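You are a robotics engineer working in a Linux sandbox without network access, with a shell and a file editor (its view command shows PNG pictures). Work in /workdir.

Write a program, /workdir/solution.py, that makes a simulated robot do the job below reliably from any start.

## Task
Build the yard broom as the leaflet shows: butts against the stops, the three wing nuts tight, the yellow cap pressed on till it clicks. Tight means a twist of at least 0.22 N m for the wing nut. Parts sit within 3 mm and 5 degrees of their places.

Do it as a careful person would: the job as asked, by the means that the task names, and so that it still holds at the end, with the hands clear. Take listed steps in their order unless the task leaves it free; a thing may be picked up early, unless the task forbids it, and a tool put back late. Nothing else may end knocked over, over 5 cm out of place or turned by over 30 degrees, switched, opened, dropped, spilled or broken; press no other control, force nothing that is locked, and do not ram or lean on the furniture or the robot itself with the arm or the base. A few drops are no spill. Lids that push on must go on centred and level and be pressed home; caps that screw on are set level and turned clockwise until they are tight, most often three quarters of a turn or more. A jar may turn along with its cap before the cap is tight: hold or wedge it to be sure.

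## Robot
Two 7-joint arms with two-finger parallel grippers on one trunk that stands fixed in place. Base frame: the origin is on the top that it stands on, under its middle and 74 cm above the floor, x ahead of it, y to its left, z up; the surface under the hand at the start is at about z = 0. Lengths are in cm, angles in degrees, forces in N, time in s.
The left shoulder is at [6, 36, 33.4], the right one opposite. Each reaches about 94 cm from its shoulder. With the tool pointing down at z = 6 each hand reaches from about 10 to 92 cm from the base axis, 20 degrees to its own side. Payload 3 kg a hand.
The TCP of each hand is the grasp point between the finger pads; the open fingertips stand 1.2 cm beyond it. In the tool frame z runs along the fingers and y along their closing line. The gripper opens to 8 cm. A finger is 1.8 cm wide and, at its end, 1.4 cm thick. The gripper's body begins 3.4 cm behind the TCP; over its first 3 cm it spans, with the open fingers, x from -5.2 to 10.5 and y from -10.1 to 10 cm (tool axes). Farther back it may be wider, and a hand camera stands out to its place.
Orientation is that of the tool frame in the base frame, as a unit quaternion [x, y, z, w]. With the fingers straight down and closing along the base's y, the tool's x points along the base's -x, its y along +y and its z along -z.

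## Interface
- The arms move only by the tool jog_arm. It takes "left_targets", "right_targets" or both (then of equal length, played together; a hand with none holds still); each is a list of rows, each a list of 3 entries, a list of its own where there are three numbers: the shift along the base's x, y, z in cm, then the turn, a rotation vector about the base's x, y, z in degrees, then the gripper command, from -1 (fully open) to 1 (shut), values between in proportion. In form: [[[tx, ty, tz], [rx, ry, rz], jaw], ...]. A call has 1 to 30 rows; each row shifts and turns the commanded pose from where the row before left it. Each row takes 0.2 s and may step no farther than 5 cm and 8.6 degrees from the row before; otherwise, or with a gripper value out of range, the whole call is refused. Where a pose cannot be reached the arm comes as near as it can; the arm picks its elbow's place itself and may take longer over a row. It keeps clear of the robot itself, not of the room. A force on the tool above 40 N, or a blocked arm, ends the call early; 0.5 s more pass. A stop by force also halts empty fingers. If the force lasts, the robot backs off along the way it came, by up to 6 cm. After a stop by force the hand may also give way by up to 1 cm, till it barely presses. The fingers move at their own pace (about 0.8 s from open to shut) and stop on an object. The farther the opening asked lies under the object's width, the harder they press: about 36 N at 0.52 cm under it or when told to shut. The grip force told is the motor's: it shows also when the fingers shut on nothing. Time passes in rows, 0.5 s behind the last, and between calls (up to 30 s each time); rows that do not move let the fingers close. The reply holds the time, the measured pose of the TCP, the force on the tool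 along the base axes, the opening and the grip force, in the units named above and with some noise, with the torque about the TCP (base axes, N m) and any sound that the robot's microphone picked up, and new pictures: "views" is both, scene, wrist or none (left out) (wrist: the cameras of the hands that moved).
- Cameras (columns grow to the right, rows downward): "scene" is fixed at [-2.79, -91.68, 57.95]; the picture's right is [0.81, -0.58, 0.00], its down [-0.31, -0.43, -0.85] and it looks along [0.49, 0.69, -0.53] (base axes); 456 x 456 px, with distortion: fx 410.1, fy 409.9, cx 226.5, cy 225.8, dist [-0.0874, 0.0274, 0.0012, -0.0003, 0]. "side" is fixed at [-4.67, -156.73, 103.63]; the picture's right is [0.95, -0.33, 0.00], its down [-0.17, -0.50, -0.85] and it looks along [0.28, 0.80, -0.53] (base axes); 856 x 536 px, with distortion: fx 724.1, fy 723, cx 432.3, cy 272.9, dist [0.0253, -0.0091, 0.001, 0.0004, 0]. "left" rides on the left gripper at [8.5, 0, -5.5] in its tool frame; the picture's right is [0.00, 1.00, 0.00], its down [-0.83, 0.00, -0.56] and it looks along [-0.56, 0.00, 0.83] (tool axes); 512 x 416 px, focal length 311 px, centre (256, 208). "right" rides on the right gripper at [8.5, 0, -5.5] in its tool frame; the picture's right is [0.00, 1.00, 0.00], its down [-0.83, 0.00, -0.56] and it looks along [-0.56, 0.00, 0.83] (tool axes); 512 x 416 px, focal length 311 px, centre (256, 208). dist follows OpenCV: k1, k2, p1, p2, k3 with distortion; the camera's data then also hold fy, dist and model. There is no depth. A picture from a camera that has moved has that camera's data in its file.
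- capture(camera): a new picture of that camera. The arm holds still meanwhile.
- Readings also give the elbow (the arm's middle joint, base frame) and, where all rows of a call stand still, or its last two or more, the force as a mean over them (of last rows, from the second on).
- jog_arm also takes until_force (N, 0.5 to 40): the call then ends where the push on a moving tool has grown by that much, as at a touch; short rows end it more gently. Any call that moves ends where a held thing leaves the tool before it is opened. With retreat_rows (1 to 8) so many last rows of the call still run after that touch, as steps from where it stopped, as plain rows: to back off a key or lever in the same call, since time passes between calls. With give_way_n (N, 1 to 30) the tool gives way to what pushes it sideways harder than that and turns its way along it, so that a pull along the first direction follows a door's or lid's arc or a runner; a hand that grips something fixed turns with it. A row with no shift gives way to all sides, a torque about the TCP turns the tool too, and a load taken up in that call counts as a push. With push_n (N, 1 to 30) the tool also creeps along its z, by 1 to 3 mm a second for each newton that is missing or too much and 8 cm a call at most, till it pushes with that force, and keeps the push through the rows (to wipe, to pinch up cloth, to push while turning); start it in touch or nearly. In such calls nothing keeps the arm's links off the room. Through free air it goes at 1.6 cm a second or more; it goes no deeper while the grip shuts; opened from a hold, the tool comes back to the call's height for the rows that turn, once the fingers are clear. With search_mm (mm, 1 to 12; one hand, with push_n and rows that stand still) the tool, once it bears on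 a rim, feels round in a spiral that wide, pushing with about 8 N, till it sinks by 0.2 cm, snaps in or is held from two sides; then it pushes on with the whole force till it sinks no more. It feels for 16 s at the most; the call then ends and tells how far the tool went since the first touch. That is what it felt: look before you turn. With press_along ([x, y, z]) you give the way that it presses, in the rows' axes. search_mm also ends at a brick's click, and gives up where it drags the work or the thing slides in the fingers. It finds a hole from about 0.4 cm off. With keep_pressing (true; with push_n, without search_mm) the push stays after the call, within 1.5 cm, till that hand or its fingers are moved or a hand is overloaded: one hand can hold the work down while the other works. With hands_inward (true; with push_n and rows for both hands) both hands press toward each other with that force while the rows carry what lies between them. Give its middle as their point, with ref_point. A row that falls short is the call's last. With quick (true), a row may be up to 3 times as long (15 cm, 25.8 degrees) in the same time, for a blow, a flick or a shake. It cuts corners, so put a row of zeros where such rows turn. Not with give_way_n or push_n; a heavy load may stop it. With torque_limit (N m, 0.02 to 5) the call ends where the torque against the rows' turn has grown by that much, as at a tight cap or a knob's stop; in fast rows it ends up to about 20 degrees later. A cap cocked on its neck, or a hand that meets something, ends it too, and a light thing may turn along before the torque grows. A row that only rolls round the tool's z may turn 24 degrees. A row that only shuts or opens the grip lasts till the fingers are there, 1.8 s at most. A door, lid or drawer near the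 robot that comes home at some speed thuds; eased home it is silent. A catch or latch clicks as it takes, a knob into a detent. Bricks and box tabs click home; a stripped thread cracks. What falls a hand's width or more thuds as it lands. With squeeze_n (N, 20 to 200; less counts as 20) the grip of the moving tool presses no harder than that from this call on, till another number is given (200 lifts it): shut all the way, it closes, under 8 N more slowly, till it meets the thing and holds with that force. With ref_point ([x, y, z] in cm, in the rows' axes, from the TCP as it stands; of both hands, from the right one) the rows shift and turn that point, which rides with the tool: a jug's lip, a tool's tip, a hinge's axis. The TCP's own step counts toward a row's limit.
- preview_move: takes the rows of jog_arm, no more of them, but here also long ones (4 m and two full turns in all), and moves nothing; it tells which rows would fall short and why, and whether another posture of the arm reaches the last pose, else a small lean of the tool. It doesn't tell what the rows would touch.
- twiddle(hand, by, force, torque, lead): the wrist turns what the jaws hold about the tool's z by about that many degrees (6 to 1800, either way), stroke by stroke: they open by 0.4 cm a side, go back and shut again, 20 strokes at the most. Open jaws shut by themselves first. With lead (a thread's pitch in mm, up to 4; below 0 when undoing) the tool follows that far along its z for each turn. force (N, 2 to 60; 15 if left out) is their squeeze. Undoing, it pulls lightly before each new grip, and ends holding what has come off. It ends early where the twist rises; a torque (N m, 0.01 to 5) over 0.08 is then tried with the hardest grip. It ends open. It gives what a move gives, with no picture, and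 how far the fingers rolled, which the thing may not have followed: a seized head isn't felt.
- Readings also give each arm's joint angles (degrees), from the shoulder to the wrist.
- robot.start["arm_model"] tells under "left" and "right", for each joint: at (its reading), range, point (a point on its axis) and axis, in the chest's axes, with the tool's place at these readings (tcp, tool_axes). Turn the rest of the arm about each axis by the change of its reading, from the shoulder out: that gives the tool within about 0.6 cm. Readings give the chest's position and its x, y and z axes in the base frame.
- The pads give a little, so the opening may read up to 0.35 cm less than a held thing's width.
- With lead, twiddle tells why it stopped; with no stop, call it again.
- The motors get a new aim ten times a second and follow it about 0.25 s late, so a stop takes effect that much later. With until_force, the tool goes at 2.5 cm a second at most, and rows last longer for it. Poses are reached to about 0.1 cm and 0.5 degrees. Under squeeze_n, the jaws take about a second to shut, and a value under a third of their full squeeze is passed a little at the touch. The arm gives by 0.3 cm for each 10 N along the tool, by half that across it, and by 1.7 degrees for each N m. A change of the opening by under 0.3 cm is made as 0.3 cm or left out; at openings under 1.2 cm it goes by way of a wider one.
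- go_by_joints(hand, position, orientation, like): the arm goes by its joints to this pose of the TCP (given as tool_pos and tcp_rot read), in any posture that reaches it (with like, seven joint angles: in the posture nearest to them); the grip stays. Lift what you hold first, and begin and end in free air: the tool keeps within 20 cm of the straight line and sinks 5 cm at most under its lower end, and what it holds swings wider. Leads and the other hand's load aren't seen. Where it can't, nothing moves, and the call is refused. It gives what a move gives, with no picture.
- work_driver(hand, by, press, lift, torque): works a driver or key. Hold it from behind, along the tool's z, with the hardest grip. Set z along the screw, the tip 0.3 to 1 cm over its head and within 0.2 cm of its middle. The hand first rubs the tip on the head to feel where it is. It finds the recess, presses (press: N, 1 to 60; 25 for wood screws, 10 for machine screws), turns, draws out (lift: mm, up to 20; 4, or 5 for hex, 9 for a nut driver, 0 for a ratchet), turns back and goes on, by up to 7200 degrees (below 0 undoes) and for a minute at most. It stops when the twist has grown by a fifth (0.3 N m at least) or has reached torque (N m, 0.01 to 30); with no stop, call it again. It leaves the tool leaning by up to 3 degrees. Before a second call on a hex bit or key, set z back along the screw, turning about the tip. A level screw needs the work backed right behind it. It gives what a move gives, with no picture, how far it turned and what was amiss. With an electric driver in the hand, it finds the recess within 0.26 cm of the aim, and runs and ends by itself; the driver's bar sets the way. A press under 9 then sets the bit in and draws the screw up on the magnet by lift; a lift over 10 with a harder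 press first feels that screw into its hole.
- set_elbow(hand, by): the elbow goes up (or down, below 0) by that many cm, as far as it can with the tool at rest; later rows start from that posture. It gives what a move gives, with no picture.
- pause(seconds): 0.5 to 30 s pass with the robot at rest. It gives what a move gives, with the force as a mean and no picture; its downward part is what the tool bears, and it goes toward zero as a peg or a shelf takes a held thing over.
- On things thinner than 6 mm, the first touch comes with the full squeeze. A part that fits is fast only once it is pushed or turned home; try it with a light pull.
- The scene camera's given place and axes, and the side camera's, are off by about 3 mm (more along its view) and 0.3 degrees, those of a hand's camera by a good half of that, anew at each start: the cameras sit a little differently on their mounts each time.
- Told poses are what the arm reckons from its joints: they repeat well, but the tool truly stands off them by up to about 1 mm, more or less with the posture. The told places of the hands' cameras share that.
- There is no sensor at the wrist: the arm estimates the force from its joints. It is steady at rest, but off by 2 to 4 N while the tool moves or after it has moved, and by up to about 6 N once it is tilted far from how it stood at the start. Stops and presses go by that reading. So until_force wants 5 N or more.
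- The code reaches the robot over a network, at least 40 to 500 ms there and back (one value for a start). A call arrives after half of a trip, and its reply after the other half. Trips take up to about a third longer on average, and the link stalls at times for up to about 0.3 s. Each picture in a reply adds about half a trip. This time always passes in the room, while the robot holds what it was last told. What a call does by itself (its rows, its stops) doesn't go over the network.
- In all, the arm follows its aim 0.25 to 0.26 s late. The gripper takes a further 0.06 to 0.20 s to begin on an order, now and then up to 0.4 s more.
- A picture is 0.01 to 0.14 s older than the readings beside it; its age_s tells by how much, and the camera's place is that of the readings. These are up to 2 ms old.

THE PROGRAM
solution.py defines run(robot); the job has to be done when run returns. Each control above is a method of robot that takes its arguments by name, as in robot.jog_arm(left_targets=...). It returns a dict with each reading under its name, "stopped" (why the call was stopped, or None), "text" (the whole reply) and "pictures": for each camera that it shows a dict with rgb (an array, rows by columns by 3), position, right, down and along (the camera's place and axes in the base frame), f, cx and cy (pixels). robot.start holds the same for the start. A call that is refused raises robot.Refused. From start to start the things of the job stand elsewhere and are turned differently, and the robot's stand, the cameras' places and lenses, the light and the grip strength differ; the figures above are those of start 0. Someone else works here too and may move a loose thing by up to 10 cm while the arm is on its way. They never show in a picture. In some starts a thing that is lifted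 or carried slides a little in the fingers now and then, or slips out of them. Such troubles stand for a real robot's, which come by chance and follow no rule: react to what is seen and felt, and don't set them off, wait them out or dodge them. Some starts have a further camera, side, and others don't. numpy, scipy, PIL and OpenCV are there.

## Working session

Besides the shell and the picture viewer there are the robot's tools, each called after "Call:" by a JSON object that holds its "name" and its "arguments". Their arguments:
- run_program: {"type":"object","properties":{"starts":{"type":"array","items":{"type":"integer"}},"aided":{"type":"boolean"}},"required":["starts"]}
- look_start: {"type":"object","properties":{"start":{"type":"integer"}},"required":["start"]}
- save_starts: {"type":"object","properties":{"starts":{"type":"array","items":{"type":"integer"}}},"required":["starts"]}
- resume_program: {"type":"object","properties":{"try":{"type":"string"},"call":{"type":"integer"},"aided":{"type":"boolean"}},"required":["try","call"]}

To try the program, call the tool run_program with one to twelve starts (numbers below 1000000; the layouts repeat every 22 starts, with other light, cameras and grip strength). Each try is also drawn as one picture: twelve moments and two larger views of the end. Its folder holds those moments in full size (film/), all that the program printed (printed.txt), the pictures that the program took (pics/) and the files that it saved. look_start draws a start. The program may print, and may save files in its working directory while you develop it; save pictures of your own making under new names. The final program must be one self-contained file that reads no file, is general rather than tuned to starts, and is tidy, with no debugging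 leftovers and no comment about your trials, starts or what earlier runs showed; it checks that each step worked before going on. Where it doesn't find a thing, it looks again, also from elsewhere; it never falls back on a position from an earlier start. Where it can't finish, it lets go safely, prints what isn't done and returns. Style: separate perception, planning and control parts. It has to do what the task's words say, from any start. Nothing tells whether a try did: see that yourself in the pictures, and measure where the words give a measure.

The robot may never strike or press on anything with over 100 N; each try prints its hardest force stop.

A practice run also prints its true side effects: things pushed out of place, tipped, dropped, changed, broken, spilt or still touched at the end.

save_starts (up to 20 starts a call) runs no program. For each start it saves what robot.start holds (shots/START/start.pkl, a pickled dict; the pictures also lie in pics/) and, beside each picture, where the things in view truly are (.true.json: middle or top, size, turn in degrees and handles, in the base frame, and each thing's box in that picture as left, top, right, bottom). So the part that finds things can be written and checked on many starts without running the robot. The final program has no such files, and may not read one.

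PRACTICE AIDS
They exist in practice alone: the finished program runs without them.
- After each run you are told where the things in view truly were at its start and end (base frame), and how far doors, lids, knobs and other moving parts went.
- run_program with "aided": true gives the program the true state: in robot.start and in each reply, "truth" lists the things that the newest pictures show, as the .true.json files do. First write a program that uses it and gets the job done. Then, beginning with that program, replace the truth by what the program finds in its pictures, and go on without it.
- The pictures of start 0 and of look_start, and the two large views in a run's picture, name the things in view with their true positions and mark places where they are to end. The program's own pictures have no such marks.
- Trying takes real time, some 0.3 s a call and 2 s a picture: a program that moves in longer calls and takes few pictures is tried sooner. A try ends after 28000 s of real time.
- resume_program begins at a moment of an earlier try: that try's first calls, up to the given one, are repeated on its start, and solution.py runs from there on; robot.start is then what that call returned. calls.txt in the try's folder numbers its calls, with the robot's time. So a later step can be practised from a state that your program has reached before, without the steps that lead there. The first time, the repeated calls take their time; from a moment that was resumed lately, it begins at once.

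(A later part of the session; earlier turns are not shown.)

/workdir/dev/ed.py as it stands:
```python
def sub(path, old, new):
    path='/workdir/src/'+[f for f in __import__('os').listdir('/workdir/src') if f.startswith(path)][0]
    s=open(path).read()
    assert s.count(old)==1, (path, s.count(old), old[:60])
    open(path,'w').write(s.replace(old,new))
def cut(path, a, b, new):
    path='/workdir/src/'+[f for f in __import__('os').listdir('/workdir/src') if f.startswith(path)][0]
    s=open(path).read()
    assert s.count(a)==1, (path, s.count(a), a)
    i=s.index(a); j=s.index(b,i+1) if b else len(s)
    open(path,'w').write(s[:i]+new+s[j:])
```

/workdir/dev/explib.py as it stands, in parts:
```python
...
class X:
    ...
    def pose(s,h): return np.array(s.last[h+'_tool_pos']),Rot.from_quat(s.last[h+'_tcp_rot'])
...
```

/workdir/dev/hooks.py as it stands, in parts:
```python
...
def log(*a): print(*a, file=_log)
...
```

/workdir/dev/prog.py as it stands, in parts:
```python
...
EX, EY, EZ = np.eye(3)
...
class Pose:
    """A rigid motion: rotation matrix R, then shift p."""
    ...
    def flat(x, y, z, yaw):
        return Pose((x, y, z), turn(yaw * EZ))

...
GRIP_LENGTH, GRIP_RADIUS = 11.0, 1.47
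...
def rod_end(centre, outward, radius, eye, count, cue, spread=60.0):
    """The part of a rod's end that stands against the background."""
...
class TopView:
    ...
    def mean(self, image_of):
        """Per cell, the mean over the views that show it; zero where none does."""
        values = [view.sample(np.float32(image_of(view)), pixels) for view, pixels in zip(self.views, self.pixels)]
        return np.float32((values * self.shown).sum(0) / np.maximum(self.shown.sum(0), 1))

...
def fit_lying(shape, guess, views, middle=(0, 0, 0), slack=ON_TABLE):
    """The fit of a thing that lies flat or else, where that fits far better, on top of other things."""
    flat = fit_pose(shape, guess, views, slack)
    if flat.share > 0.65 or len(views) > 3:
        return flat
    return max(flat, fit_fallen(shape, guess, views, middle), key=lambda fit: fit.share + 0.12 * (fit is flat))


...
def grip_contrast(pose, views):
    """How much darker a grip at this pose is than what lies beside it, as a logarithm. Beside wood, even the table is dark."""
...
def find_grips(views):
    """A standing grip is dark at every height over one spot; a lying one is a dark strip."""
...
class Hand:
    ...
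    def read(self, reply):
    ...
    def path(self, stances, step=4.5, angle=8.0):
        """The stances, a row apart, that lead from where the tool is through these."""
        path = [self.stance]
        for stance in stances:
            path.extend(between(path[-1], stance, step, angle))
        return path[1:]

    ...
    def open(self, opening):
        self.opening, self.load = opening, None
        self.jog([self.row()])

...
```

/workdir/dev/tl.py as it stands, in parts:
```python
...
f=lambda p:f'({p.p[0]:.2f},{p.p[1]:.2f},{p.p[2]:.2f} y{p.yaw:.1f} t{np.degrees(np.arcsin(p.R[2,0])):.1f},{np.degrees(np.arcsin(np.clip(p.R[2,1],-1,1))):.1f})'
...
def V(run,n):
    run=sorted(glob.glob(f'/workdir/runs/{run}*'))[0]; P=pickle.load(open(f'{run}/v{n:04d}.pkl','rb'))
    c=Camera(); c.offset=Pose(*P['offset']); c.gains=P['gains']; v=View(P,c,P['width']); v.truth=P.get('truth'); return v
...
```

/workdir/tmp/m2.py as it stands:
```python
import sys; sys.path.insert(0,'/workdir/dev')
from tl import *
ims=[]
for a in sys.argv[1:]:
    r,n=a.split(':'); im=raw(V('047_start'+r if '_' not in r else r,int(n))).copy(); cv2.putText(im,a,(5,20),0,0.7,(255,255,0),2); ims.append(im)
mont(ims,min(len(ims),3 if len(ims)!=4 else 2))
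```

```bash
cd /workdir && sed -n '161,225p' runs/051_start109/log.txt | grep -v preview | cut -c1-150 | head -50; sed -n '803,838p' runs/051_start109/log.txt | grep "wrist\|^refit\|^found\|gauged" | cut -c1-130
```

```text
NEXT grip left aside [ 28.08  33.06   9.   -15.   -55.    -0.  ] [68.64 59.1   2.54 15.   28.   -0.  ] (77.27,61.41,1.44 y-165.0 t7.0,-14.9)
  #48 108.3 L8 [33.51 31.66 13.02] [-15.1 -54.9  -0.5] F[-1.4 -1.5  0.1] Mz-0.17 w5.0 e0   
  #49 109.1 L1 [33.53 31.66 13.01] [-15.2 -55.   -0.5] F[-1.4 -1.5  0. ] Mz-0.18 w5.0 e0 {'views': 'wrist'}  
refit grip (28.08,33.06,0.00 y0.0 t90.0,0.0) -> (28.28,33.04,0.00 y0.0 t90.0,0.0) 0.71 0.19
  #50 110.1 L2 [30.49 32.45 10.71] [-15.  -55.    0.4] F[-0.5 -0.7 -0.2] Mz-0.09 w5.0 e0   
  #51 112.5 L9 [28.22 33.01  9.04] [-14.9 -54.9   0.4] F[-0.9 -0.7 -0.2] Mz-0.21 w5.0 e0 {'until_force': 8.0}  
  #52 113.6 L1 [28.22 33.01  9.04] [-14.9 -54.9   0.4] F[-0.8 -0.6 -0.2] Mz-0.21 w2.97 e0   
width 2.97 expected 2.94
  #53 115.0 L4 [31.31 32.1  14.34] [-15.  -55.1   0.4] F[-1.9 -1.2  0.4] Mz-0.2 w2.97 e0   
  #55 118.6 L15 [66.65 58.64  9.16] [15.1 28.  -0.3] F[-1.3 -0.8 -0.1] Mz-0.05 w2.97 e0   
  #56 119.7 L3 [68.55 59.15  3.94] [15.  28.1  0. ] F[-0.8 -0.9  0.5] Mz0.12 w2.97 e0   
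  #57 121.7 L7 [68.52 59.17  2.66] [14.9 28.5  0. ] F[ 0.6 -0.7  2.3] Mz0.06 w2.97 e1 {'until_force': 6.0}  
  #58 122.9 L1 [68.51 59.17  2.61] [14.8 28.1  0.3] F[-0.3 -0.1  0.3] Mz0.11 w4.97 e1   
  #59 124.2 L4 [65.27 58.24  8.74] [14.8 28.1  0.3] F[-0.9 -0.2 -0.6] Mz-0.09 w4.97 e0   
  #61 130.4 L26 [66.06 58.5   9.04] [-165.3  -20.3   -0. ] F[-0.3  0.   0.3] Mz-0.06 w7.97 e9   
  #62 132.2 go_by_joints L0 [66.04 58.53  9.05] [-165.2  -20.3   -0.1] F[-1.  -0.7  0.4] Mz-0.14 w7.97 e2 {'hand': 'left', 'position': [66.06, 58.5, 9
  #63 133.0 L1 [66.05 58.51  9.08] [-165.3  -20.3   -0. ] F[-0.7 -0.6  0.3] Mz-0.17 w7.97 e2 {'views': 'wrist'}  
refit grip (77.27,61.41,1.47 y-165.0 t0.0,0.0) -> (77.47,62.12,1.47 y-164.6 t0.0,0.0) 0.27 0.17
  #65 134.9 L6 [65.89 58.45 27.89] [-165.3  -19.7   -0. ] F[-1.1  0.3  0.3] Mz-0.01 w7.97 e1   
  #66 135.6 L1 [65.88 58.45 27.87] [-165.3  -19.7   -0. ] F[-1.2  0.3  0.2] Mz0.0 w7.97 e1 {'views': 'wrist'}  
  #68 137.8 L5 [66.76 68.6  27.92] [-145.3  -20.1   -0.1] F[-1.2 -0.4  0.4] Mz-0.09 w7.97 e1   
  #69 138.5 L1 [66.78 68.59 27.94] [-145.3  -20.2   -0.1] F[-1.3 -0.7  0.4] Mz-0.09 w7.97 e1 {'views': 'wrist'}  
  #71 141.9 L8 [66.86 44.49 27.88] [-145.2  -20.     0.1] F[-1.1 -0.8  0.1] Mz0.14 w7.97 e1   
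  #72 142.7 L1 [66.86 44.53 27.87] [-145.2  -20.     0.1] F[-1.1 -0.9  0.1] Mz0.15 w7.97 e1 {'views': 'wrist'}  
  #74 144.9 L5 [73.71 56.6  27.98] [-145.3  -19.9    0.1] F[-1.1 -0.2 -0.1] Mz0.02 w7.97 e2   
  #75 145.7 L1 [73.71 56.59 27.97] [-145.4  -20.     0.1] F[-1.3 -0.1 -0.2] Mz0.01 w7.97 e2 {'views': 'wrist'}  
  #77 148.2 L6 [54.81 56.53 27.91] [-145.2  -20.1    0.1] F[-0.8 -0.9  0.4] Mz0.06 w7.97 e-0   
  #78 149.0 L1 [54.83 56.52 27.93] [-145.3  -20.    -0. ] F[-0.9 -0.8  0.5] Mz0.04 w7.97 e-0 {'views': 'wrist'}  
  #80 151.1 L4 [48.77 60.95 27.9 ] [-145.2  -20.1    0.1] F[-0.8 -1.5 -0.4] Mz0.05 w7.97 e0   
  #81 151.8 L1 [48.77 60.95 27.89] [-145.3  -20.    -0. ] F[-0.9 -1.5 -0.3] Mz0.05 w7.97 e0 {'views': 'wrist'}  
  #83 154.9 L7 [48.84 39.83 27.89] [-145.3  -20.1    0. ] F[-0.3 -0.3 -0.2] Mz-0.05 w7.97 e-4   
  #84 155.7 L1 [48.84 39.87 27.88] [-145.4  -20.     0.1] F[-0.3 -0.4 -0.2] Mz-0.06 w7.97 e-4 {'views': 'wrist'}  
  #86 158.8 L8 [47.73 22.8  27.92] [174.8 -19.9   0.1] F[-0.8 -0.7 -0.2] Mz0.02 w7.97 e-3   
  #87 159.6 L1 [47.72 22.82 27.92] [174.9 -19.9   0.2] F[-0.7 -0.7 -0.2] Mz0.02 w7.97 e-3 {'views': 'wrist'}  
  #89 164.2 L15 [30.24 58.37 27.96] [-85.2 -20.2  -0.4] F[-1.1 -1.3 -0.5] Mz-0.04 w7.97 e-8   
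  #90 164.9 L1 [30.27 58.35 27.96] [-85.3 -20.3  -0.4] F[-1.1 -1.3 -0.5] Mz-0.03 w7.97 e-8 {'views': 'wrist'}  
  #92 168.9 L10 [35.38 40.69 27.94] [-25.5 -19.9  -0. ] F[-0.6 -0.2 -0.5] Mz-0.15 w7.97 e-17   
  #93 170.7 go_by_joints L0 [35.39 40.74 27.92] [-25.4 -20.    0.1] F[-1.9 -0.5  0.4] Mz-0.12 w7.97 e-3 {'hand': 'left', 'position': [35.38, 40.69, 27
  #94 171.5 L1 [35.39 40.73 27.94] [-25.4 -20.    0.1] F[-1.9 -0.4  0.4] Mz-0.1 w7.97 e-3 {'views': 'wrist'}  
  #96 175.9 L12 [26.36 60.52 41.98] [50.1  0.  -0.3] F[-1.3 -0.3  0. ] Mz-0.11 w7.97 e3   
  #98 180.5 R20 [35.99 23.31 27.89] [ 10.  -20.1   0.2] F[-2.4 -0.4 -0.2] Mz0.09 w7.99 e12   
  #99 185.3 go_by_joints R0 [35.97 23.31 27.91] [ 10.1 -20.   -0.1] F[-0.9  0.4  3. ] Mz0.0 w7.99 e1 {'hand': 'right', 'position': [35.99, 23.31, 27.8
  #100 186.1 R1 [35.97 23.3  27.91] [ 10.1 -20.1  -0.1] F[-1.   0.3  3. ] Mz0.01 w7.99 e1 {'views': 'wrist'}  
  #102 192.2 R20 [ 26.59 -60.34  42.07] [-50.1  -0.    0.1] F[-0.8  1.8 -1.5] Mz0.05 w7.99 e-25   
  #103 195.1 go_by_joints R0 [ 26.55 -60.33  42.02] [-50.1   0.    0.3] F[-1.5  0.5  2. ] Mz0.08 w7.99 e5 {'hand': 'right', 'position': [26.59, -60.34
  #105 199.1 L17 [59.78 -0.04 27.85] [-10.  -20.1   0.2] F[-1.3 -1.  -1. ] Mz-0.19 w7.97 e6   
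  #106 200.8 go_by_joints L0 [59.79 -0.06 27.85] [-10.2 -20.2   0. ] F[-0.8 -0.7 -0.2] Mz-0.26 w7.97 e1 {'hand': 'left', 'position': [59.78, -0.04, 27
  #107 201.6 L1 [59.79 -0.06 27.83] [-10.2 -20.4   0.1] F[-0.7 -0.6 -0.2] Mz-0.24 w7.97 e1 {'views': 'wrist'}  
  #109 207.6 L17 [26.43 60.55 42.08] [50.2  0.3  0. ] F[-0.9 -0.2 -0.1] Mz-0.11 w7.97 e15   
  #110 209.5 go_by_joints L0 [26.42 60.55 42.03] [50.1  0.6 -0. ] F[-2.1 -0.1  0.2] Mz0.11 w7.97 e-2 {'hand': 'left', 'position': [26.43, 60.55, 42.08
  #733 1357.3 L1 [66.56 56.98 27.91] [-150.   -19.8   -0.2] F[-0.7 -0.1 -1.2] Mz-0.12 w7.97 e-0 {'views': 'wrist'}  
  #736 1360.4 L1 [66.55 69.   27.99] [-150.   -19.8   -0.2] F[-0.3 -0.8 -1.2] Mz-0.05 w7.97 e-1 {'views': 'wrist'}  
  #739 1364.5 L1 [66.48 44.98 27.95] [-150.1  -20.1    0. ] F[ 0.2 -0.1 -1.1] Mz-0.03 w7.97 e0 {'views': 'wrist'}  
  #742 1367.8 L1 [73.51 57.03 27.9 ] [-150.1  -20.1    0. ] F[-1.1  1.  -0.7] Mz-0.07 w7.97 e-0 {'views': 'wrist'}  
  #745 1371.0 L1 [54.51 56.99 27.94] [-150.1  -19.8    0. ] F[-0.2 -0.8 -1.1] Mz-0.07 w7.97 e0 {'views': 'wrist'}  
  #748 1374.1 L1 [48.6  61.38 27.96] [-150.1  -19.8    0. ] F[-1.   0.3 -0.9] Mz-0.16 w7.97 e1 {'views': 'wrist'}  
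found grip (66.78,59.60,1.47 y14.2 t0.0,0.0)
```

```bash
cd /workdir && python3 tmp/m2.py 051_start109:63 051_start109:66 051_start109:69 051_start109:75 051_start109:78 051_start109:748; grep -n "def grip_shape" -A22 src/p10*.py src/p30*.py; grep -n "def grip_contrast" -A16 src/p30*.py; grep -n "def darkness" -A8 src/*.py; grep -n "black\|dusky" src/*.py; cat dev/tl.py | head -40
```

```text
src/p10_shapes.py:173:def grip_shape(eye):
src/p10_shapes.py-174-    end = GRIP_LENGTH * EX
src/p10_shapes.py-175-    return (flanks((0, 0, 0), end, GRIP_RADIUS, GRIP_RADIUS, eye, 24, "dark")
src/p10_shapes.py-176-            + [rod_end((0, 0, 0), -EX, GRIP_RADIUS, eye, 12, "dark", 70),
src/p10_shapes.py-177-               rod_end(end, EX, GRIP_RADIUS, eye, 12, "dark", 70)])
src/p10_shapes.py-178-
src/p10_shapes.py-179-
src/p10_shapes.py-180-def cap_shape(eye):
src/p10_shapes.py-181-    end = CAP_BODY * EX
src/p10_shapes.py-182-    shoulder = rod_end(end, EX, CAP_RADIUS, eye, 12, "yellow", 85)
src/p10_shapes.py-183-    beside_loop = np.r_[0:4, 8:12]
src/p10_shapes.py-184-    return (flanks((0, 0, 0), end, CAP_RADIUS, CAP_RADIUS, eye, 10, "yellow")
src/p10_shapes.py-185-            + [rod_end((0, 0, 0), -EX, CAP_RADIUS, eye, 16, "yellow", 75),
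src/p10_shapes.py-186-               Edge(shoulder.points[beside_loop], shoulder.tangents[beside_loop], "yellow")])
src/p10_shapes.py-187-
src/p10_shapes.py-188-
src/p10_shapes.py-189-def nut_shape(eye):
src/p10_shapes.py-190-    top = BOSS_HEIGHT * EZ
src/p10_shapes.py-191-    edges = flanks((0, 0, 0), top, BOSS_RADIUS, BOSS_RADIUS, eye, 4, "any")
src/p10_shapes.py-192-    edges.append(rod_end((0, 0, 0), -EZ, BOSS_RADIUS, eye, 8, "any"))
src/p10_shapes.py-193-    if unit(eye)[2] > 0.4:
src/p10_shapes.py-194-        edges += [arc(top, BOSS_RADIUS, 20, "any"), arc(top, 0.36, 12, "any")]
src/p10_shapes.py-195-    else:
218:def grip_contrast(pose, views):
219-    """How much darker a grip at this pose is than what lies beside it, as a logarithm. Beside wood, even the table is dark."""
220-    contrasts = []
221-    for view in views:
222-        side = eye_axes(pose.p, pose.R[:, 0], view.eye.p)[1]
223-        pixels = view.project(pose(np.outer(np.arange(1, 11), EX)) + np.outer((-0.8, 0, 0.8, -2.1, 2.1), side)[:, None])
224-        pixels = pixels[:, view.shows(pixels).all(0)]
225-        if pixels.size:
226-            shades, wood = np.log(view.sample(view.cue("light"), pixels) + 6), view.sample(view.mask("warm"), pixels[3:])
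227-            contrasts.extend((shades[3:] - 0.6 * wood).mean(0) - np.median(shades[:3], axis=0))
228-    return np.median(contrasts) if contrasts else 0.0
229-
230-
231-def darkness(view):
232-    shade = np.log(view.cue("light") + 6)
233-    return np.clip(np.percentile(shade, 70) - shade, 0, 1.6)
234-
src/p30_find.py:231:def darkness(view):
src/p30_find.py-232-    shade = np.log(view.cue("light") + 6)
src/p30_find.py-233-    return np.clip(np.percentile(shade, 70) - shade, 0, 1.6)
src/p30_find.py-234-
src/p30_find.py-235-
src/p30_find.py-236-def find_grips(views):
src/p30_find.py-237-    """A standing grip is dark at every height over one spot; a lying one is a dark strip."""
src/p30_find.py-238-    layers, fits = [TopView(views, z) for z in (GRIP_RADIUS, 4.0, 6.5, 9.5)], []
src/p30_find.py-239-    top, dark = layers[0], np.min([layer.mean(darkness) for layer in layers], axis=0)
src/p10_shapes.py:213:    """The black finger pads as the hand's own camera sees them, in the tool's axes."""
src/p20_view.py:102:                "dusky": lambda: (np.abs(red - blue + 0.15) < 0.4) & (green < np.percentile(green, 70) - 0.45),
src/p20_view.py:103:                "black": lambda: (np.abs(red - blue) < 0.5) & (green < np.percentile(green, 70) - 0.75),
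src/p30_find.py:242:    for colour in ("black", "dusky"):
import sys; sys.path.insert(0,'/workdir/dev')
from prog import *
import prog, pickle, glob, time
from vis import L, mont
np.set_printoptions(precision=3,suppress=True,linewidth=200)
def draw(view,items,sc=1,box=None,gain=1.0):
    im=np.clip(view.rgb*gain,0,255).astype(np.uint8)
    im[view.clear==0]//=2
    if sc!=1: im=cv2.resize(im,None,fx=sc,fy=sc,interpolation=cv2.INTER_CUBIC)
    for k,(shape,pose) in enumerate(items):
        pts=gather(shape(pose.inv()(view.eye.p)))[0]
        for u,v in view.project(pose(pts)):
            if abs(u)<3000 and abs(v)<3000:
                if sc>1: cv2.circle(im,(int((u+.5)*sc),int((v+.5)*sc)),1,[(255,0,0),(0,255,0),(255,0,255)][k%3],-1)
                elif 0<=u<511 and 0<=v<415: im[int(v+.5),int(u+.5)]=[(255,0,0),(0,255,0),(255,0,255)][k%3]
    if box is not None:
        b=[max(int(x*sc),0) for x in box]; im=im[b[1]:b[3],b[0]:b[2]]
    return im
def around(view,p,r): 
    u,v=view.project(p); u=np.clip(u,r,512-r); v=np.clip(v,r,416-r); return (u-r,v-r,u+r,v+r)
def survey_views(run):
    Ps=[L(run,f'sv{k}') for k in range(8)]; cams={h:Camera() for h in('left','right')}
    for h in cams: calibrate(cams[h],[P for P in Ps if P['hand']==h],8.0)
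    return [View(P,cams[P['hand']],8.0) for P in Ps]
RUNS=[f'005_start{s}' for s in (1,2,3,6,7,10,12,16)]
f=lambda p:f'({p.p[0]:.2f},{p.p[1]:.2f},{p.p[2]:.2f} y{p.yaw:.1f} t{np.degrees(np.arcsin(p.R[2,0])):.1f},{np.degrees(np.arcsin(np.clip(p.R[2,1],-1,1))):.1f})'
_c={}
def closeup(name,run='004_start0'):
    P=L(run,name); h=P['hand']
    if (run,h) not in _c:
        c=Camera(); calibrate(c,[pickle.load(open(f'/workdir/shots/{run.split("start")[1]}/start.pkl','rb'))['pictures'][h]],8.0); _c[run,h]=c
    return View(P,_c[run,h],P['width'])
def V(run,n):
    run=sorted(glob.glob(f'/workdir/runs/{run}*'))[0]; P=pickle.load(open(f'{run}/v{n:04d}.pkl','rb'))
    c=Camera(); c.offset=Pose(*P['offset']); c.gains=P['gains']; v=View(P,c,P['width']); v.truth=P.get('truth'); return v
def raw(v,gain=1.0): return np.clip(v.rgb*gain,0,255).astype(np.uint8)
```

View /workdir/tmp/m.png

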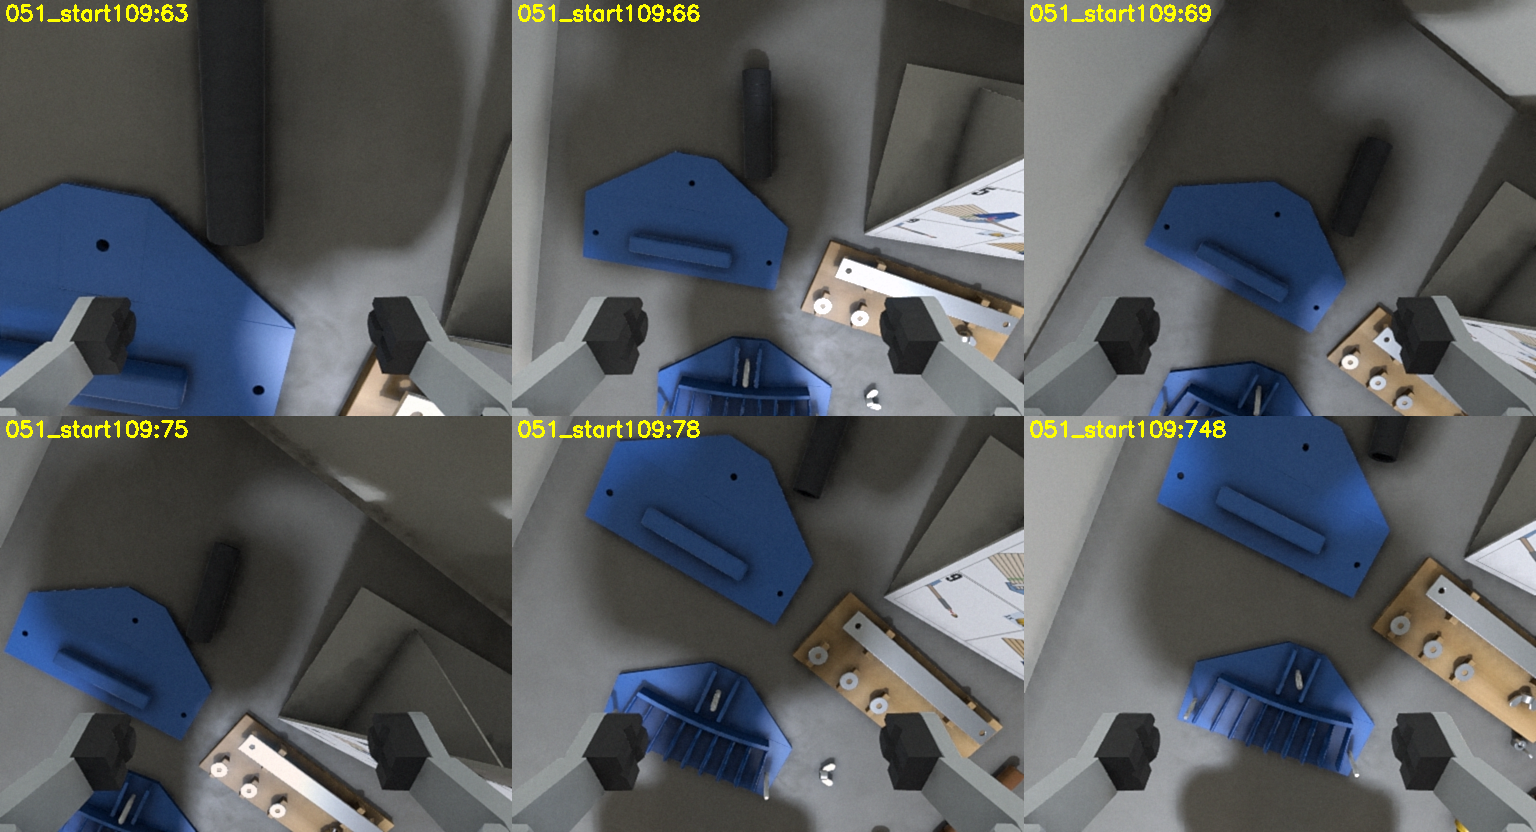

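```bash
cd /workdir && sed -n 60,135p src/p20_view.py; grep -n "^def fit_pose" -A62 src/p20*.py src/p30*.py | cut -d- -f3- | cut -c1-160; cat > tmp/g1.py <<'EOF'
import sys; sys.path.insert(0,'/workdir/dev')
from tl import *
good0=prog.good
def spy(fits,m):
    for x in fits:
        if np.linalg.norm(x.pose(5.5*EX)[:2]-(72,61))<5: print('   ',f(x.pose),round(x.share,2),round(x.ends,2),round(grip_contrast(x.pose,vs),2))
    return good0(fits,m)
prog.good=spy
for ns in ([66],[66,69],[66,69,72],[69,72,75],[75]):
    vs=[V('051_start109',n) for n in ns]; print(ns); print([f(p) for p in find_grips(vs)])
    p=Pose.flat(66.78,59.6,1.47,14.2); x=fit_lying(grip_shape,p,vs,5.5*EX); print('  true',f(x.pose),x.share,x.ends,grip_contrast(x.pose,vs))
EOF
python3 tmp/g1.py
```

```text
        return self.eye.p + rays * (z - self.eye.p[2]) / np.minimum(rays[..., 2:], -1e-3)

    def sample(self, image, pixels, mode=cv2.INTER_LINEAR):
        shape = pixels.shape[:-1]
        flat = np.clip(pixels, -1e4, 1e4).astype(np.float32).reshape(-1, 2)
        grid = np.concatenate([flat, np.zeros((-len(flat) % 1024, 2), np.float32)]).reshape(-1, 1024, 2)
        values = cv2.remap(image, grid, None, mode, borderMode=cv2.BORDER_REPLICATE)
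        return values.reshape(-1, *image.shape[2:])[:len(flat)].reshape(*shape, *image.shape[2:])

    def shows(self, pixels, border=3):
        far = np.array(self.clear.shape[::-1]) - 1 - border
        inside = np.all((pixels >= border) & (pixels <= far), axis=-1)
        return inside & (self.sample(self.clear, pixels, cv2.INTER_NEAREST) > 0)

    def cue(self, name):
        """The picture as one number a pixel (three for "any") that marks a kind of surface."""
        if name not in self._cues:
            red, green, blue = np.moveaxis(self.rgb, -1, 0)
            self._cues[name] = np.ascontiguousarray({
                "any": lambda: self.rgb * 0.58,
                "light": lambda: self.rgb.mean(-1),
                "dark": lambda: -self.rgb.mean(-1),
                "blue": lambda: blue - red,
                "warm": lambda: 90 * np.log((red + 20) / (blue + 20)),
                "green": lambda: 1.5 * green - red - 0.5 * blue,
                "yellow": lambda: (red + green) / 2 - blue,
            }[name](), np.float32)
        return self._cues[name]

    def mask(self, colour):
        """The pixels that have the colour of a kind of thing."""
        if "mask " + colour not in self._cues:
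            red, green, blue = np.moveaxis(np.log(cv2.GaussianBlur(self.rgb, (0, 0), 0.8) + 6), -1, 0)
            self._cues["mask " + colour] = (self.clear & {
                "blue": lambda: blue - red > 0.5,
                "green": lambda: (green - red > 0.15) & (green - blue > 0.3),
                "yellow": lambda: (green - blue > 0.72) & (red - green < 0.33) & (red - green > -0.1),
                "warm": lambda: (red - blue > 0.17) & (red - green > 0.02),
                "brown": lambda: (red - blue > 0.42) & (red - green > 0.23),
                "plain": lambda: red - blue < 0.17,
                "grey": lambda: (np.abs(red - blue + 0.14) < 0.28) & (green > np.median(green) - 0.6),
                "pale": lambda: (np.abs(red - blue) < 0.17) & (green > np.median(green) + 0.2),
                "dusky": lambda: (np.abs(red - blue + 0.15) < 0.4) & (green < np.percentile(green, 70) - 0.45),
                "black": lambda: (np.abs(red - blue) < 0.5) & (green < np.percentile(green, 70) - 0.75),
            }[colour]()).astype(np.uint8)
        return self._cues["mask " + colour]


def gather(edges):
    """One array each for the points, the tangents and the cues of a list of edges."""
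    return (np.vstack([e.points for e in edges]), np.vstack([e.tangents for e in edges]),
            np.concatenate([[e.cue] * len(e.points) for e in edges]))


def image_normals(view, points, tangents):
    """The pixels of edge points, and the unit normals there that point to the cue's side."""
    pixels = view.project(points)
    along = unit(view.project(points + 0.01 * tangents) - pixels)
    return pixels, along[..., ::-1] * (1, -1)


def edge_offsets(view, pixels, normals, cue, reach):
    """How far along its normal each point's edge lies in the picture, and how strong it is."""
    steps = np.arange(-reach - 2.0, reach + 2.01, 0.5)
    spots = (pixels[:, None, None] + steps[:, None, None] * normals[:, None, None]
             + np.array([-1.0, 0, 1])[:, None] * (normals[:, ::-1] * (1, -1))[:, None, None])
    profile = view.sample(view.cue(cue), spots, cv2.INTER_CUBIC).mean(2)
    slope = 2 * ndimage.gaussian_filter1d(profile, 1.5, axis=1, order=1)
    if slope.ndim == 3:
        slope = np.linalg.norm(slope, axis=-1)
    before, here, after = slope[:, :-2], slope[:, 1:-1], slope[:, 2:]
    peaks = np.where((here >= before) & (here > after), here, 0) * np.exp(-0.7 * (steps[1:-1] / reach) ** 2)
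    row, best = np.arange(len(pixels)), np.argmax(peaks, 1)
    before, here, after = before[row, best], here[row, best], after[row, best]
    fine = 0.25 * (before - after) / np.minimum(before - 2 * here + after, -1e-6)
    return steps[best + 1] + np.clip(fine, -0.5, 0.5), np.where(peaks[row, best] > 0, here, 0)
src/p20_view.py:154:def fit_pose(shape, guess, views, slack, reaches=(8, 5, 3, 2, 1.5), axes=None):
    """Move a shape from a guessed pose till its edges lie on those of the pictures.

    slack tells how far it may stray along and about the x, y and z of axes (its own, if
    none are given). The fit also tells what share of the edges was met: of all, and of those
    that fix the shape along that x.
    """
    axes = guess if axes is None else axes
    held = axes.inv() @ guess
    lever = np.cross(np.eye(3), held.p).T * np.pi / 180
    basis = np.block([[held.R.T, held.R.T @ lever], [np.zeros((3, 3)), held.R.T]]) * np.asarray(slack, float)
    state, pose = np.zeros(6), guess
    for reach in reaches:
        offsets, strengths, gains = map(np.concatenate, zip(*(match_edges(shape, pose, v, reach) for v in views)))
        if len(offsets) < 8:
            return Fit(pose, 0.0, 0.0)
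        crosswise = np.greater(*np.abs(held.R[:2] @ gains[:, :3].T))
        trust, gains, step = np.clip((strengths - 1.5) / 4, 0, 1), gains @ basis, np.zeros(6)
        for scale in reach * np.array([1.0, 0.6, 0.4, 0.3, 0.25, 0.25]):
            weights = trust / (1 + ((offsets - gains @ step) / scale) ** 2) ** 2
            step = np.linalg.solve(gains.T * weights @ gains + np.eye(6), gains.T @ (weights * offsets) - state)
        state += step
        pose = axes.varied(state * slack) @ held
    met = (np.abs(offsets - gains @ step) < 1.0) & (strengths > 2.5)
    return Fit(pose, float(met.mean()), float(met[crosswise].mean()) if crosswise.sum() > 3 else 0.3)


def edge_scores(shape, pose, view, shifts, blur):
    """How well a shape's edges are met (0 to 1) for each of many small shifts of one pose."""
    points, tangents, cues = gather(shape(pose.inv()(view.eye.p)))
    pixels, normals = image_normals(view, pose(points), tangents @ pose.R.T)
    pixels = view.project(pose(points) + np.asarray(shifts)[:, None])
    votes = np.zeros(pixels.shape[:2])
    for cue in set(cues):
        mine = cues == cue
        slopes = view.sample(gradient(view, "light" if cue == "any" else cue, blur), pixels[:, mine])
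        across = np.sum(slopes * normals[mine], -1) / np.sqrt(np.sum(slopes ** 2, -1) + (5.0 / blur) ** 2)
        votes[:, mine] = 1.5 * across ** 2 - 0.5 if cue == "any" else across * np.abs(across)
    shown = view.shows(pixels)
    return (votes * shown).sum(1) / np.maximum(shown.sum(1), 0.6 * len(points))


def gradient(view, cue, blur):
    key = f"slope {cue} {blur}"
    if key not in view._cues:
        smooth = cv2.GaussianBlur(view.cue(cue), (0, 0), blur)
        view._cues[key] = np.dstack([cv2.Scharr(smooth, -1, 1, 0), cv2.Scharr(smooth, -1, 0, 1)]) / 32
    return view._cues[key]


def level_shifts(span, step):
    ticks = np.arange(-int(span / step), int(span / step) + 1) * step
    return np.array([(x, y, 0) for x in ticks for y in ticks])


def search_pose(shape, poses, views, shifts, blur=1.5, keep=1):
    """The best few of all these poses under all these shifts."""
    found = []
    for pose in poses:
        scores = sum(edge_scores(shape, pose, view, shifts, blur) for view in views)
        found.append((scores.max(), pose.shifted(shifts[np.argmax(scores)])))
    return [pose for _, pose in sorted(found, key=lambda item: -item[0])[:keep]]

[66]
    (69.00,59.63,-0.00 y0.0 t90.0,0.0) 0.23 0.3 0.32
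    (73.43,59.01,0.00 y0.0 t90.0,0.0) 0.12 0.3 0.12
    (75.92,62.07,-0.00 y0.0 t90.0,0.0) 0.56 0.5 0.44
    (69.14,58.10,1.47 y28.6 t0.0,0.0) 0.31 0.25 0.37
[]
  true (66.86,59.45,1.47 y15.9 t0.0,0.0) 0.4305555555555556 0.4166666666666667 0.1723231077194214
[66, 69]
    (67.34,61.41,-0.00 y0.0 t90.0,0.0) 0.16 0.0 0.26
    (75.92,62.07,-0.00 y0.0 t90.0,0.0) 0.33 0.29 0.31
    (68.50,59.83,1.13 y16.7 t1.4,0.2) 0.33 0.19 0.26
[]
  true (66.78,59.60,1.47 y14.9 t0.0,0.0) 0.5277777777777778 0.7083333333333334 0.24672698974609375
[66, 69, 72]
    (75.93,62.07,-0.00 y0.0 t90.0,0.0) 0.31 0.29 0.31
    (66.78,59.51,1.37 y15.6 t0.0,0.0) 0.51 0.62 0.22
[]
  true (66.80,59.48,1.47 y15.6 t0.0,0.0) 0.5495049504950495 0.65 0.2150040864944458
[69, 72, 75]
    (68.15,57.15,1.47 y30.8 t0.0,0.0) 0.25 0.23 0.3
[]
  true (66.78,59.50,1.47 y15.3 t0.0,0.0) 0.5643564356435643 0.75 0.2036653757095337
[75]
    (76.27,61.53,0.00 y0.0 t90.0,0.0) 0.32 0.3 0.19
    (70.22,59.46,-0.00 y0.0 t90.0,0.0) 0.3 0.17 0.35
    (75.18,60.51,0.00 y0.0 t90.0,0.0) 0.37 0.3 0.37
    (66.97,59.14,4.61 y15.1 t0.1,-0.0) 0.49 0.54 0.32
    (66.60,61.81,1.47 y-1.0 t0.0,0.0) 0.19 0.25 0.15
['(68.84,35.73,1.47 y109.3 t0.0,0.0)']
  true (66.78,59.51,1.47 y14.8 t0.0,0.0) 0.5277777777777778 0.75 0.16727763414382935
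```

```bash
cd /workdir && rm -rf src_051 && cp -r src src_051 && cat > tmp/e1.py <<'EOF'
import sys; sys.path.insert(0,'/workdir/dev')
from ed import *
sub('p20','''                "blue": lambda: blue - red,
''','''                "black": lambda: -120 * np.log(self.rgb.mean(-1) + 12),
                "blue": lambda: blue - red,
''')
sub('p20','''                "black": lambda: (np.abs(red - blue) < 0.5)''','''                "dim": lambda: (np.abs(red - blue) < 0.3) & (green < cv2.GaussianBlur(green, (0, 0), 16) - 0.05),
                "black": lambda: (np.abs(red - blue) < 0.5)''')
sub('p10','''GRIP_RADIUS, eye, 24, "dark")
            + [rod_end((0, 0, 0), -EX, GRIP_RADIUS, eye, 12, "dark", 70),
               rod_end(end, EX, GRIP_RADIUS, eye, 12, "dark", 70)])''','''GRIP_RADIUS, eye, 24, "black")
            + [rod_end((0, 0, 0), -EX, GRIP_RADIUS, eye, 12, "black", 70),
               rod_end(end, EX, GRIP_RADIUS, eye, 12, "black", 70)])''')
sub('p30','for colour in ("black", "dusky"):','for colour in ("black", "dusky", "dim"):')
EOF
cp dev/prog.py tmp/prog_old.py; python3 tmp/e1.py && python3 build.py && python3 tmp/g1.py; grep -n "grip_shape" src/*.py | cut -c1-120; grep -n "def matches" -A22 src/p*.py | cut -d- -f3-; grep -n "def fit_again" -A22 src/p*.py | cut -d- -f3-
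```

```text
[66]
    (69.26,59.44,0.00 y0.0 t90.0,0.0) 0.52 0.3 0.39
    (73.45,59.18,0.00 y0.0 t90.0,0.0) 0.41 0.3 0.25
    (75.91,62.07,-0.00 y0.0 t90.0,0.0) 0.58 0.5 0.44
    (67.87,57.26,1.47 y30.9 t0.0,0.0) 0.51 0.67 0.3
    (75.99,59.12,1.47 y174.9 t0.0,0.0) 0.47 0.5 0.29
[]
  true (66.57,59.22,3.42 y15.2 t-0.0,0.0) 0.75 0.7083333333333334 0.2967987656593323
[66, 69]
    (69.31,59.49,0.00 y0.0 t90.0,0.0) 0.32 0.3 0.22
    (75.93,62.08,-0.00 y0.0 t90.0,0.0) 0.39 0.29 0.31
    (66.86,59.41,1.50 y16.2 t-0.5,-0.1) 0.63 0.77 0.21
    (66.80,59.63,1.47 y14.8 t0.0,0.0) 0.63 0.77 0.25
['(66.80,59.63,1.47 y14.8 t0.0,0.0)', '(66.86,59.41,1.50 y16.2 t-0.5,-0.1)']
  true (66.84,59.44,1.47 y15.9 t0.0,0.0) 0.6666666666666666 0.7708333333333334 0.22122108936309814
[66, 69, 72]
    (75.93,62.08,0.00 y0.0 t90.0,0.0) 0.38 0.29 0.3
    (67.95,57.13,1.47 y31.2 t0.0,0.0) 0.39 0.47 0.25
    (66.83,59.47,1.47 y15.7 t0.0,0.0) 0.57 0.65 0.21
[]
  true (66.83,59.48,1.47 y15.6 t0.0,0.0) 0.6237623762376238 0.65 0.21003234386444092
[69, 72, 75]
    (68.17,57.12,1.47 y31.5 t0.0,0.0) 0.41 0.45 0.27
    (66.78,59.50,1.47 y15.1 t0.0,0.0) 0.6 0.75 0.19
[]
  true (66.79,59.49,1.47 y15.2 t0.0,0.0) 0.6336633663366337 0.75 0.19213807582855225
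[75]
    (76.29,61.53,0.00 y0.0 t90.0,0.0) 0.48 0.3 0.19
    (70.61,60.05,0.00 y0.0 t90.0,0.0) 0.48 0.33 0.33
    (75.10,60.47,-0.00 y0.0 t90.0,0.0) 0.54 0.3 0.34
    (66.91,59.16,3.88 y15.3 t0.4,-0.0) 0.69 0.67 0.32
    (66.72,59.74,1.61 y12.5 t0.6,-0.1) 0.57 0.79 0.18
    (66.93,58.80,1.47 y11.1 t0.0,0.0) 0.52 0.62 0.32
['(66.91,59.16,3.88 y15.3 t0.4,-0.0)', '(69.53,35.78,1.47 y110.9 t0.0,0.0)', '(69.49,35.76,1.47 y110.5 t0.0,0.0)']
  true (66.91,59.15,3.87 y15.4 t0.3,-0.0) 0.7916666666666666 0.7083333333333334 0.3203669786453247
src/p10_shapes.py:173:def grip_shape(eye):
src/p30_find.py:246:        guess, = search_pose(grip_shape, [guess], views, level_shifts(1.2, 0.2), 2.0)
src/p30_find.py:247:        fits.append(fit_pose(grip_shape, guess, views, (0.02, 1, 1, 0, 0, 0)) if is_upright(guess, 0
src/p30_find.py:248:                    else fit_lying(grip_shape, guess, views, GRIP_LENGTH / 2 * EX))
src/p40_plan.py:459:GRIP = Kind("grip", [rod(0, GRIP_LENGTH, GRIP_RADIUS)], grip_shape, find_grips, grip_grasps,
src/p30_find.py:43:    def matches(self, stencil, yaws, least, apart):
        """Poses where a stencil fits. It lists (colour, polygon of that colour, polygon of its surround)."""
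        size = int(max(np.linalg.norm(outer, axis=1).max() for _, _, outer in stencil) / self.step) + 1
        maps = [self.evidence(colour) for colour, _, _ in stencil]
        best, best_yaw = np.full((2, *maps[0].shape), -1.0)
        for yaw in yaws:
            scores, to_cells = 0, turn(yaw * EZ)[:2, :2].T / self.step
            for evidence, (_, *polygons) in zip(maps, stencil):
                inner, outer = (cv2.fillPoly(np.zeros((2 * size + 1, 2 * size + 1), np.float32),
                                             [np.int32(16 * (corners @ to_cells + size))], 1.0, shift=4)
                                for corners in polygons)
                ring = outer * (1 - inner)
                kernel = (inner / inner.sum() - ring / ring.sum()) / (2 * len(stencil))
                scores = scores + cv2.filter2D(evidence, -1, kernel, borderType=cv2.BORDER_CONSTANT)
            best_yaw[scores > best] = yaw
            best = np.maximum(best, scores)
        return [Pose(self.points[cell], turn(best_yaw[cell] * EZ)) for cell in self.peaks(best, least, apart)]


def good(fits, share):
    """The poses of the fits that meet this share of their edges, best first."""
    return [fit.pose for fit in sorted(fits, key=lambda fit: -fit.share) if fit.share > share]

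src/p40_plan.py:486:def fit_again(kind, pose, floors, view):
    """The fit of a thing that was last known to be at this pose. A thing that looks the same when turned keeps its axes."""
    middle = pose(middle_of(kind))
    if kind in SMALL_PARTS:
        fit = likeliest([kind.find(middle, floor, [view], pose.R[:, 2]) for floor in floors], pose.R[:, 2])
        if kind is WASHER:
            return fit._replace(pose=Pose(fit.pose.p, swing(pose.R[:, 2], fit.pose.R[:, 2]) @ pose.R))
        return fit if fit.pose.R[:, 0] @ pose.R[:, 0] > 0 else fit._replace(pose=half_turned(fit.pose))
    slack = RAISED if lowest(moved(pose, balls(kind.solids))) > 0.3 else ON_TABLE
    shifts = np.outer(np.arange(-1.2, 1.21, 0.1), pose.R[:, 1]) if kind in (BUNDLE, HANDLE) else level_shifts(1.2, 0.1)
    shifted, = search_pose(kind.shape, [pose], [view], shifts, 2.0)
    fits = [fit_pose(kind.shape, guess, [view], slack, reaches, Pose.flat(*guess(middle_of(kind)), guess.yaw))
            for guess, reaches in ((pose, (14, 9, 6, 4, 3, 2, 1.5)), (shifted, (6, 4, 3, 2, 1.5)))]
    fit = fits[fits[1].share > fits[0].share + 0.03]
    return on_its_tie(fit, [view]) if kind is BUNDLE else fit


def shifted_to(kind, pose, view):
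    """Where a view shows a flat thing that may have been pushed some way from this pose."""
    poses = [pose @ Pose.flat(0, 0, 0, yaw) for yaw in range(-21, 22, 3)]
    return search_pose(kind.shape, poses, [view], level_shifts(10.5, 0.3), 2.5)[0]
```

```bash
cd /workdir && cp src_051/p10*.py src_051/p20*.py src_051/p30*.py src/ && python3 build.py && cat > tmp/g2.py <<'EOF'
import glob,re
for fn in sorted(glob.glob('/workdir/runs/04[4-9]*/log.txt')+glob.glob('/workdir/runs/05*/log.txt')):
    L=open(fn).read().split('\n')
    for i,l in enumerate(L):
        m=re.match(r'refit grip (\(.*?\)) -> (\(.*?\)) ([\d.]+) ([\d.]+)',l)
        if m and float(m[3])<0.5:
            nx=next((x for x in L[i+1:] if x.startswith(('found grip','width','NEXT'))),'')
            print(fn.split('/')[3],m[1],m[3],m[4],'|',nx[:60])
EOF
python3 tmp/g2.py | cut -c1-150 | tail -40; grep -n "def fit_lying" -A14 src/p30*.py
```

```text
044_start67 (21.27,65.27,1.47 y60.0 t0.0,0.0) 0.29 0.38 | found grip (19.25,62.81,1.47 y55.9 t0.0,0.0)
044_start81 (46.14,-9.86,1.47 y45.0 t0.0,0.0) 0.49 0.25 | NEXT cap left aside [  29.19   -8.41    1.55 -135.9    -0.  
048_start100 (5.82,-15.11,0.00 y0.0 t90.0,0.0) 0.29 0.35 | found grip (5.75,-15.05,0.00 y0.0 t90.0,0.0)
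048_start104 (40.10,46.28,1.65 y90.4 t0.0,0.0) 0.43 0.11 | width 1.98 expected 2.0
049_start102 (75.46,52.99,1.47 y-164.3 t0.0,0.0) 0.42 0.33 | found grip (44.39,24.40,4.08 y88.5 t0.6,-0.0)
049_start102 (43.88,36.99,8.31 y-89.2 t-1.9,0.1) 0.32 0.05 | found grip (65.02,50.06,1.47 y16.6 t0.0,0.0)
049_start111 (38.67,46.47,1.65 y91.0 t0.0,0.0) 0.42 0.22 | width 1.98 expected 2.0
049_start111 (38.73,46.57,1.65 y90.8 t0.0,0.0) 0.36 0.11 | width 1.98 expected 2.0
049_start111 (38.74,46.58,1.65 y90.8 t0.0,0.0) 0.46 0.33 | width 2.92 expected 2.94
049_start122 (6.09,-15.21,-0.00 y0.0 t90.0,0.0) 0.17 0.07 | found grip (6.08,-15.10,0.00 y0.0 t90.0,0.0)
049_start136 (72.73,64.73,1.47 y-150.0 t0.0,0.0) 0.22 0.29 | found grip (62.36,60.89,1.47 y30.0 t0.0,0.0)
051_start107 (11.20,11.79,0.00 y0.0 t90.0,0.0) 0.14 0.17 | found grip (16.58,9.24,1.47 y147.2 t0.0,0.0)
051_start109 (77.27,61.41,1.47 y-165.0 t0.0,0.0) 0.27 0.17 | found grip (66.78,59.60,1.47 y14.2 t0.0,0.0)
103:def fit_lying(shape, guess, views, middle=(0, 0, 0), slack=ON_TABLE):
104-    """The fit of a thing that lies flat or else, where that fits far better, on top of other things."""
105-    flat = fit_pose(shape, guess, views, slack)
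106-    if flat.share > 0.65 or len(views) > 3:
107-        return flat
108-    return max(flat, fit_fallen(shape, guess, views, middle), key=lambda fit: fit.share + 0.12 * (fit is flat))
109-
110-
111-def within(corners, points):
112-    """Which of these points lie in a convex polygon whose corners run anticlockwise."""
113-    sides, offsets = np.roll(corners, -1, axis=0) - corners, np.asarray(points)[..., None, :2] - corners
114-    return np.all(sides[:, 0] * offsets[..., 1] > sides[:, 1] * offsets[..., 0], axis=-1)
115-
116-
117-def share_of(colour, points, views):
```

```bash
cd /workdir && sed -n '1399,1408p;1570,1582p' runs/051_start109/log.txt | grep -v preview | cut -c1-140; for s in 116 126; do grep -B7 "^TROUBLE the fingers" runs/051_start$s/log.txt | grep -v preview | cut -c1-140; done; grep -n "^class Thing" -A16 src/p40*.py; python3 tmp/m2.py 051_start109:$(sed -n '1399,1408p' runs/051_start109/log.txt | grep wrist | head -1 | sed 's/ *#\([0-9]*\).*/\1/')
```

```text
NEXT wing nut left IN [  47.67   24.58    2.15 -107.13   -0.      0.  ] [ 32.07   9.84   4.85 -81.73  -0.     0.  ] (32.07,9.84,3.50 y98.3 t
  #1198 2086.4 L4 [45.79 18.93  9.16] [-107.1   -0.3   -0.4] F[-1.5  0.9 -1.1] Mz-0.04 w2.75 e1   
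  #1199 2087.2 L1 [45.78 18.94  9.16] [-107.1   -0.3   -0.4] F[-1.5  0.9 -1.2] Mz-0.04 w2.75 e1 {'views': 'wrist'}  
refit wing nut (47.67,24.58,0.80 y72.9 t0.0,0.0) -> (47.75,24.77,0.80 y73.6 t0.0,0.0) 0.71 0.59
  #1200 2092.0 L3 [47.63 24.68  5.2 ] [-106.7    0.1    0.1] F[-1.6  1.1 -1.8] Mz0.02 w2.75 e1   
  #1201 2093.5 L5 [47.58 24.85  5.16] [-106.7    0.1    0.1] F[-0.5  1.8 -0.2] Mz0.05 w2.75 e1   
  #1202 2095.9 L9 [47.61 24.84  2.18] [-106.7    0.1    0.2] F[-1.8  2.1 -1.1] Mz-0.02 w2.75 e1 {'until_force': 8.0}  
  #1203 2097.0 L1 [47.61 24.84  2.18] [-106.3    0.1    0.2] F[-1.8  1.7 -0.8] Mz0.02 w0.27 e1   
width 0.27 expected 1.4
TROUBLE the fingers missed the wing nut
NEXT wing nut left IN [47.74 24.58  2.15 73.99 -0.    0.  ] [  52.88   12.72    4.85 -112.12   -0.      0.  ] (52.88,12.72,3.50 y-112.1 t0.0
  #1309 2302.4 L18 [49.3  30.36  9.13] [74.2 -0.1 -0.2] F[-1.3  0.7 -1.3] Mz-0.08 w2.86 e-3   
  #1310 2303.9 go_by_joints L0 [49.34 30.38  9.18] [74.   0.  -0.2] F[-1.   0.9 -2.3] Mz-0.07 w2.86 e-0 {'hand': 'left', 'position': [49.3, 
  #1311 2304.6 L1 [49.33 30.35  9.16] [74.  -0.1 -0.1] F[-0.9  0.8 -2.3] Mz-0.06 w2.86 e-0 {'views': 'wrist'}  
refit wing nut (47.74,24.58,0.80 y74.0 t0.0,0.0) -> (47.75,24.58,0.00 y74.4 t0.0,0.0) 0.6 0.56
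TROUBLE the wing nut does not lie as it did
Traceback (most recent call last):
  File "solution.py", line 3208, in work
    self.advance()
    ~~~~~~~~~~~~^^
  File "solution.py", line 3317, in limited
    return advance(self)
  File "solution.py", line 3175, in advance
  #911 1369.7 L2 [49.5   0.1   5.16] [142.1  -0.1   0.3] F[-0.4 -1.   0.7] Mz0.2 w4.46 e3   
width 0.91 expected 3.3096461273387447
TROUBLE the fingers missed the wing nut
  #519 948.4 L1 [56.16 40.99  9.1 ] [-74.3   0.3   0.1] F[ 2.3 -0.9 -1.7] Mz-0.1 w3.74 e0 {'views': 'wrist'}  
refit wing nut (55.16,40.95,1.84 y71.9 t-0.0,61.0) -> (55.17,40.96,1.84 y70.8 t-0.0,61.0) 0.57 0.67
  #520 951.4 L2 [56.21 40.97  5.07] [-75.3  -0.3   0.5] F[ 1.3 -0.8 -1.8] Mz-0.12 w3.74 e0   
  #521 954.4 L10 [56.21 41.01  2.05] [-75.3  -0.2   0.3] F[ 2.4 -1.  -0.4] Mz0.01 w3.74 e0 {'until_force': 8.0} stopped in row 10 (left hand
  #522 956.1 L3 [56.24 41.01  2.05] [-75.3  -0.4   0.3] F[ 1.2 -1.4 -0.4] Mz-0.04 w3.74 e0 {'until_force': 8.0} stopped in row 3 (left hand)
  #523 957.5 L1 [56.23 41.01  2.05] [-75.3  -0.4   0.3] F[ 1.2 -1.3 -1.1] Mz-0.03 w0.83 e0   
width 0.83 expected 2.579940680401833
TROUBLE the fingers missed the wing nut
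--
  #715 1377.6 L24 [60.46 29.96  8.27] [17.9  0.1  0.2] F[ 1.1 -0.4 -1.6] Mz-0.09 w4.64 e-6   
  #716 1379.4 go_by_joints L0 [60.46 30.02  8.27] [17.9  0.1  0.3] F[ 1.8 -0.1 -0.6] Mz-0.11 w4.64 e-0 {'hand': 'left', 'position': [60.46, 
  #717 1380.3 L1 [60.45 30.    8.24] [17.9  0.1  0.3] F[ 1.7  0.  -0.5] Mz-0.11 w4.64 e-0 {'views': 'wrist'}  
refit wing nut (61.64,30.53,0.70 y-71.9 t-0.0,90.0) -> (61.65,30.50,0.70 y-73.5 t-0.0,90.0) 0.66 0.75
  #718 1383.0 L2 [60.56 30.07  4.36] [16.6  0.1 -0.1] F[ 1.   0.4 -0.7] Mz-0.16 w4.64 e-0   
  #719 1385.2 L9 [60.6  29.99  2.04] [16.6  0.1 -0. ] F[ 0.9 -0.5  0.2] Mz-0.13 w4.64 e-0 {'until_force': 8.0} stopped in row 7 (left hand):
  #720 1386.9 L6 [60.6  29.98  2.02] [16.6  0.   0.2] F[ 0.1 -0.6 -0.7] Mz-0.15 w4.64 e-0 {'until_force': 8.0} stopped in row 4 (left hand):
TROUBLE the fingers met something over the wing nut
34:class Thing:
35-    """Something on the table. Once it is in the broom it has a seat: its pose in the shell's axes.
36-
37-    Some parts have yet to be brought home after that. The pose of the handle leaves out how far it lies rolled.
38-    """
39-
40-    def __init__(self, kind, pose):
41-        self.kind, self.pose, self.seat, self.lost = kind, pose, None, False
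42-        self.home, self.half_turns, self.tight, self.roll = False, 0, False, 0.0
43-
44-    @property
45-    def middle(self):
46-        return self.pose(middle_of(self.kind))
47-
48-    @property
49-    def body(self):
50-        return moved(self.pose, balls(self.kind.solids))
```

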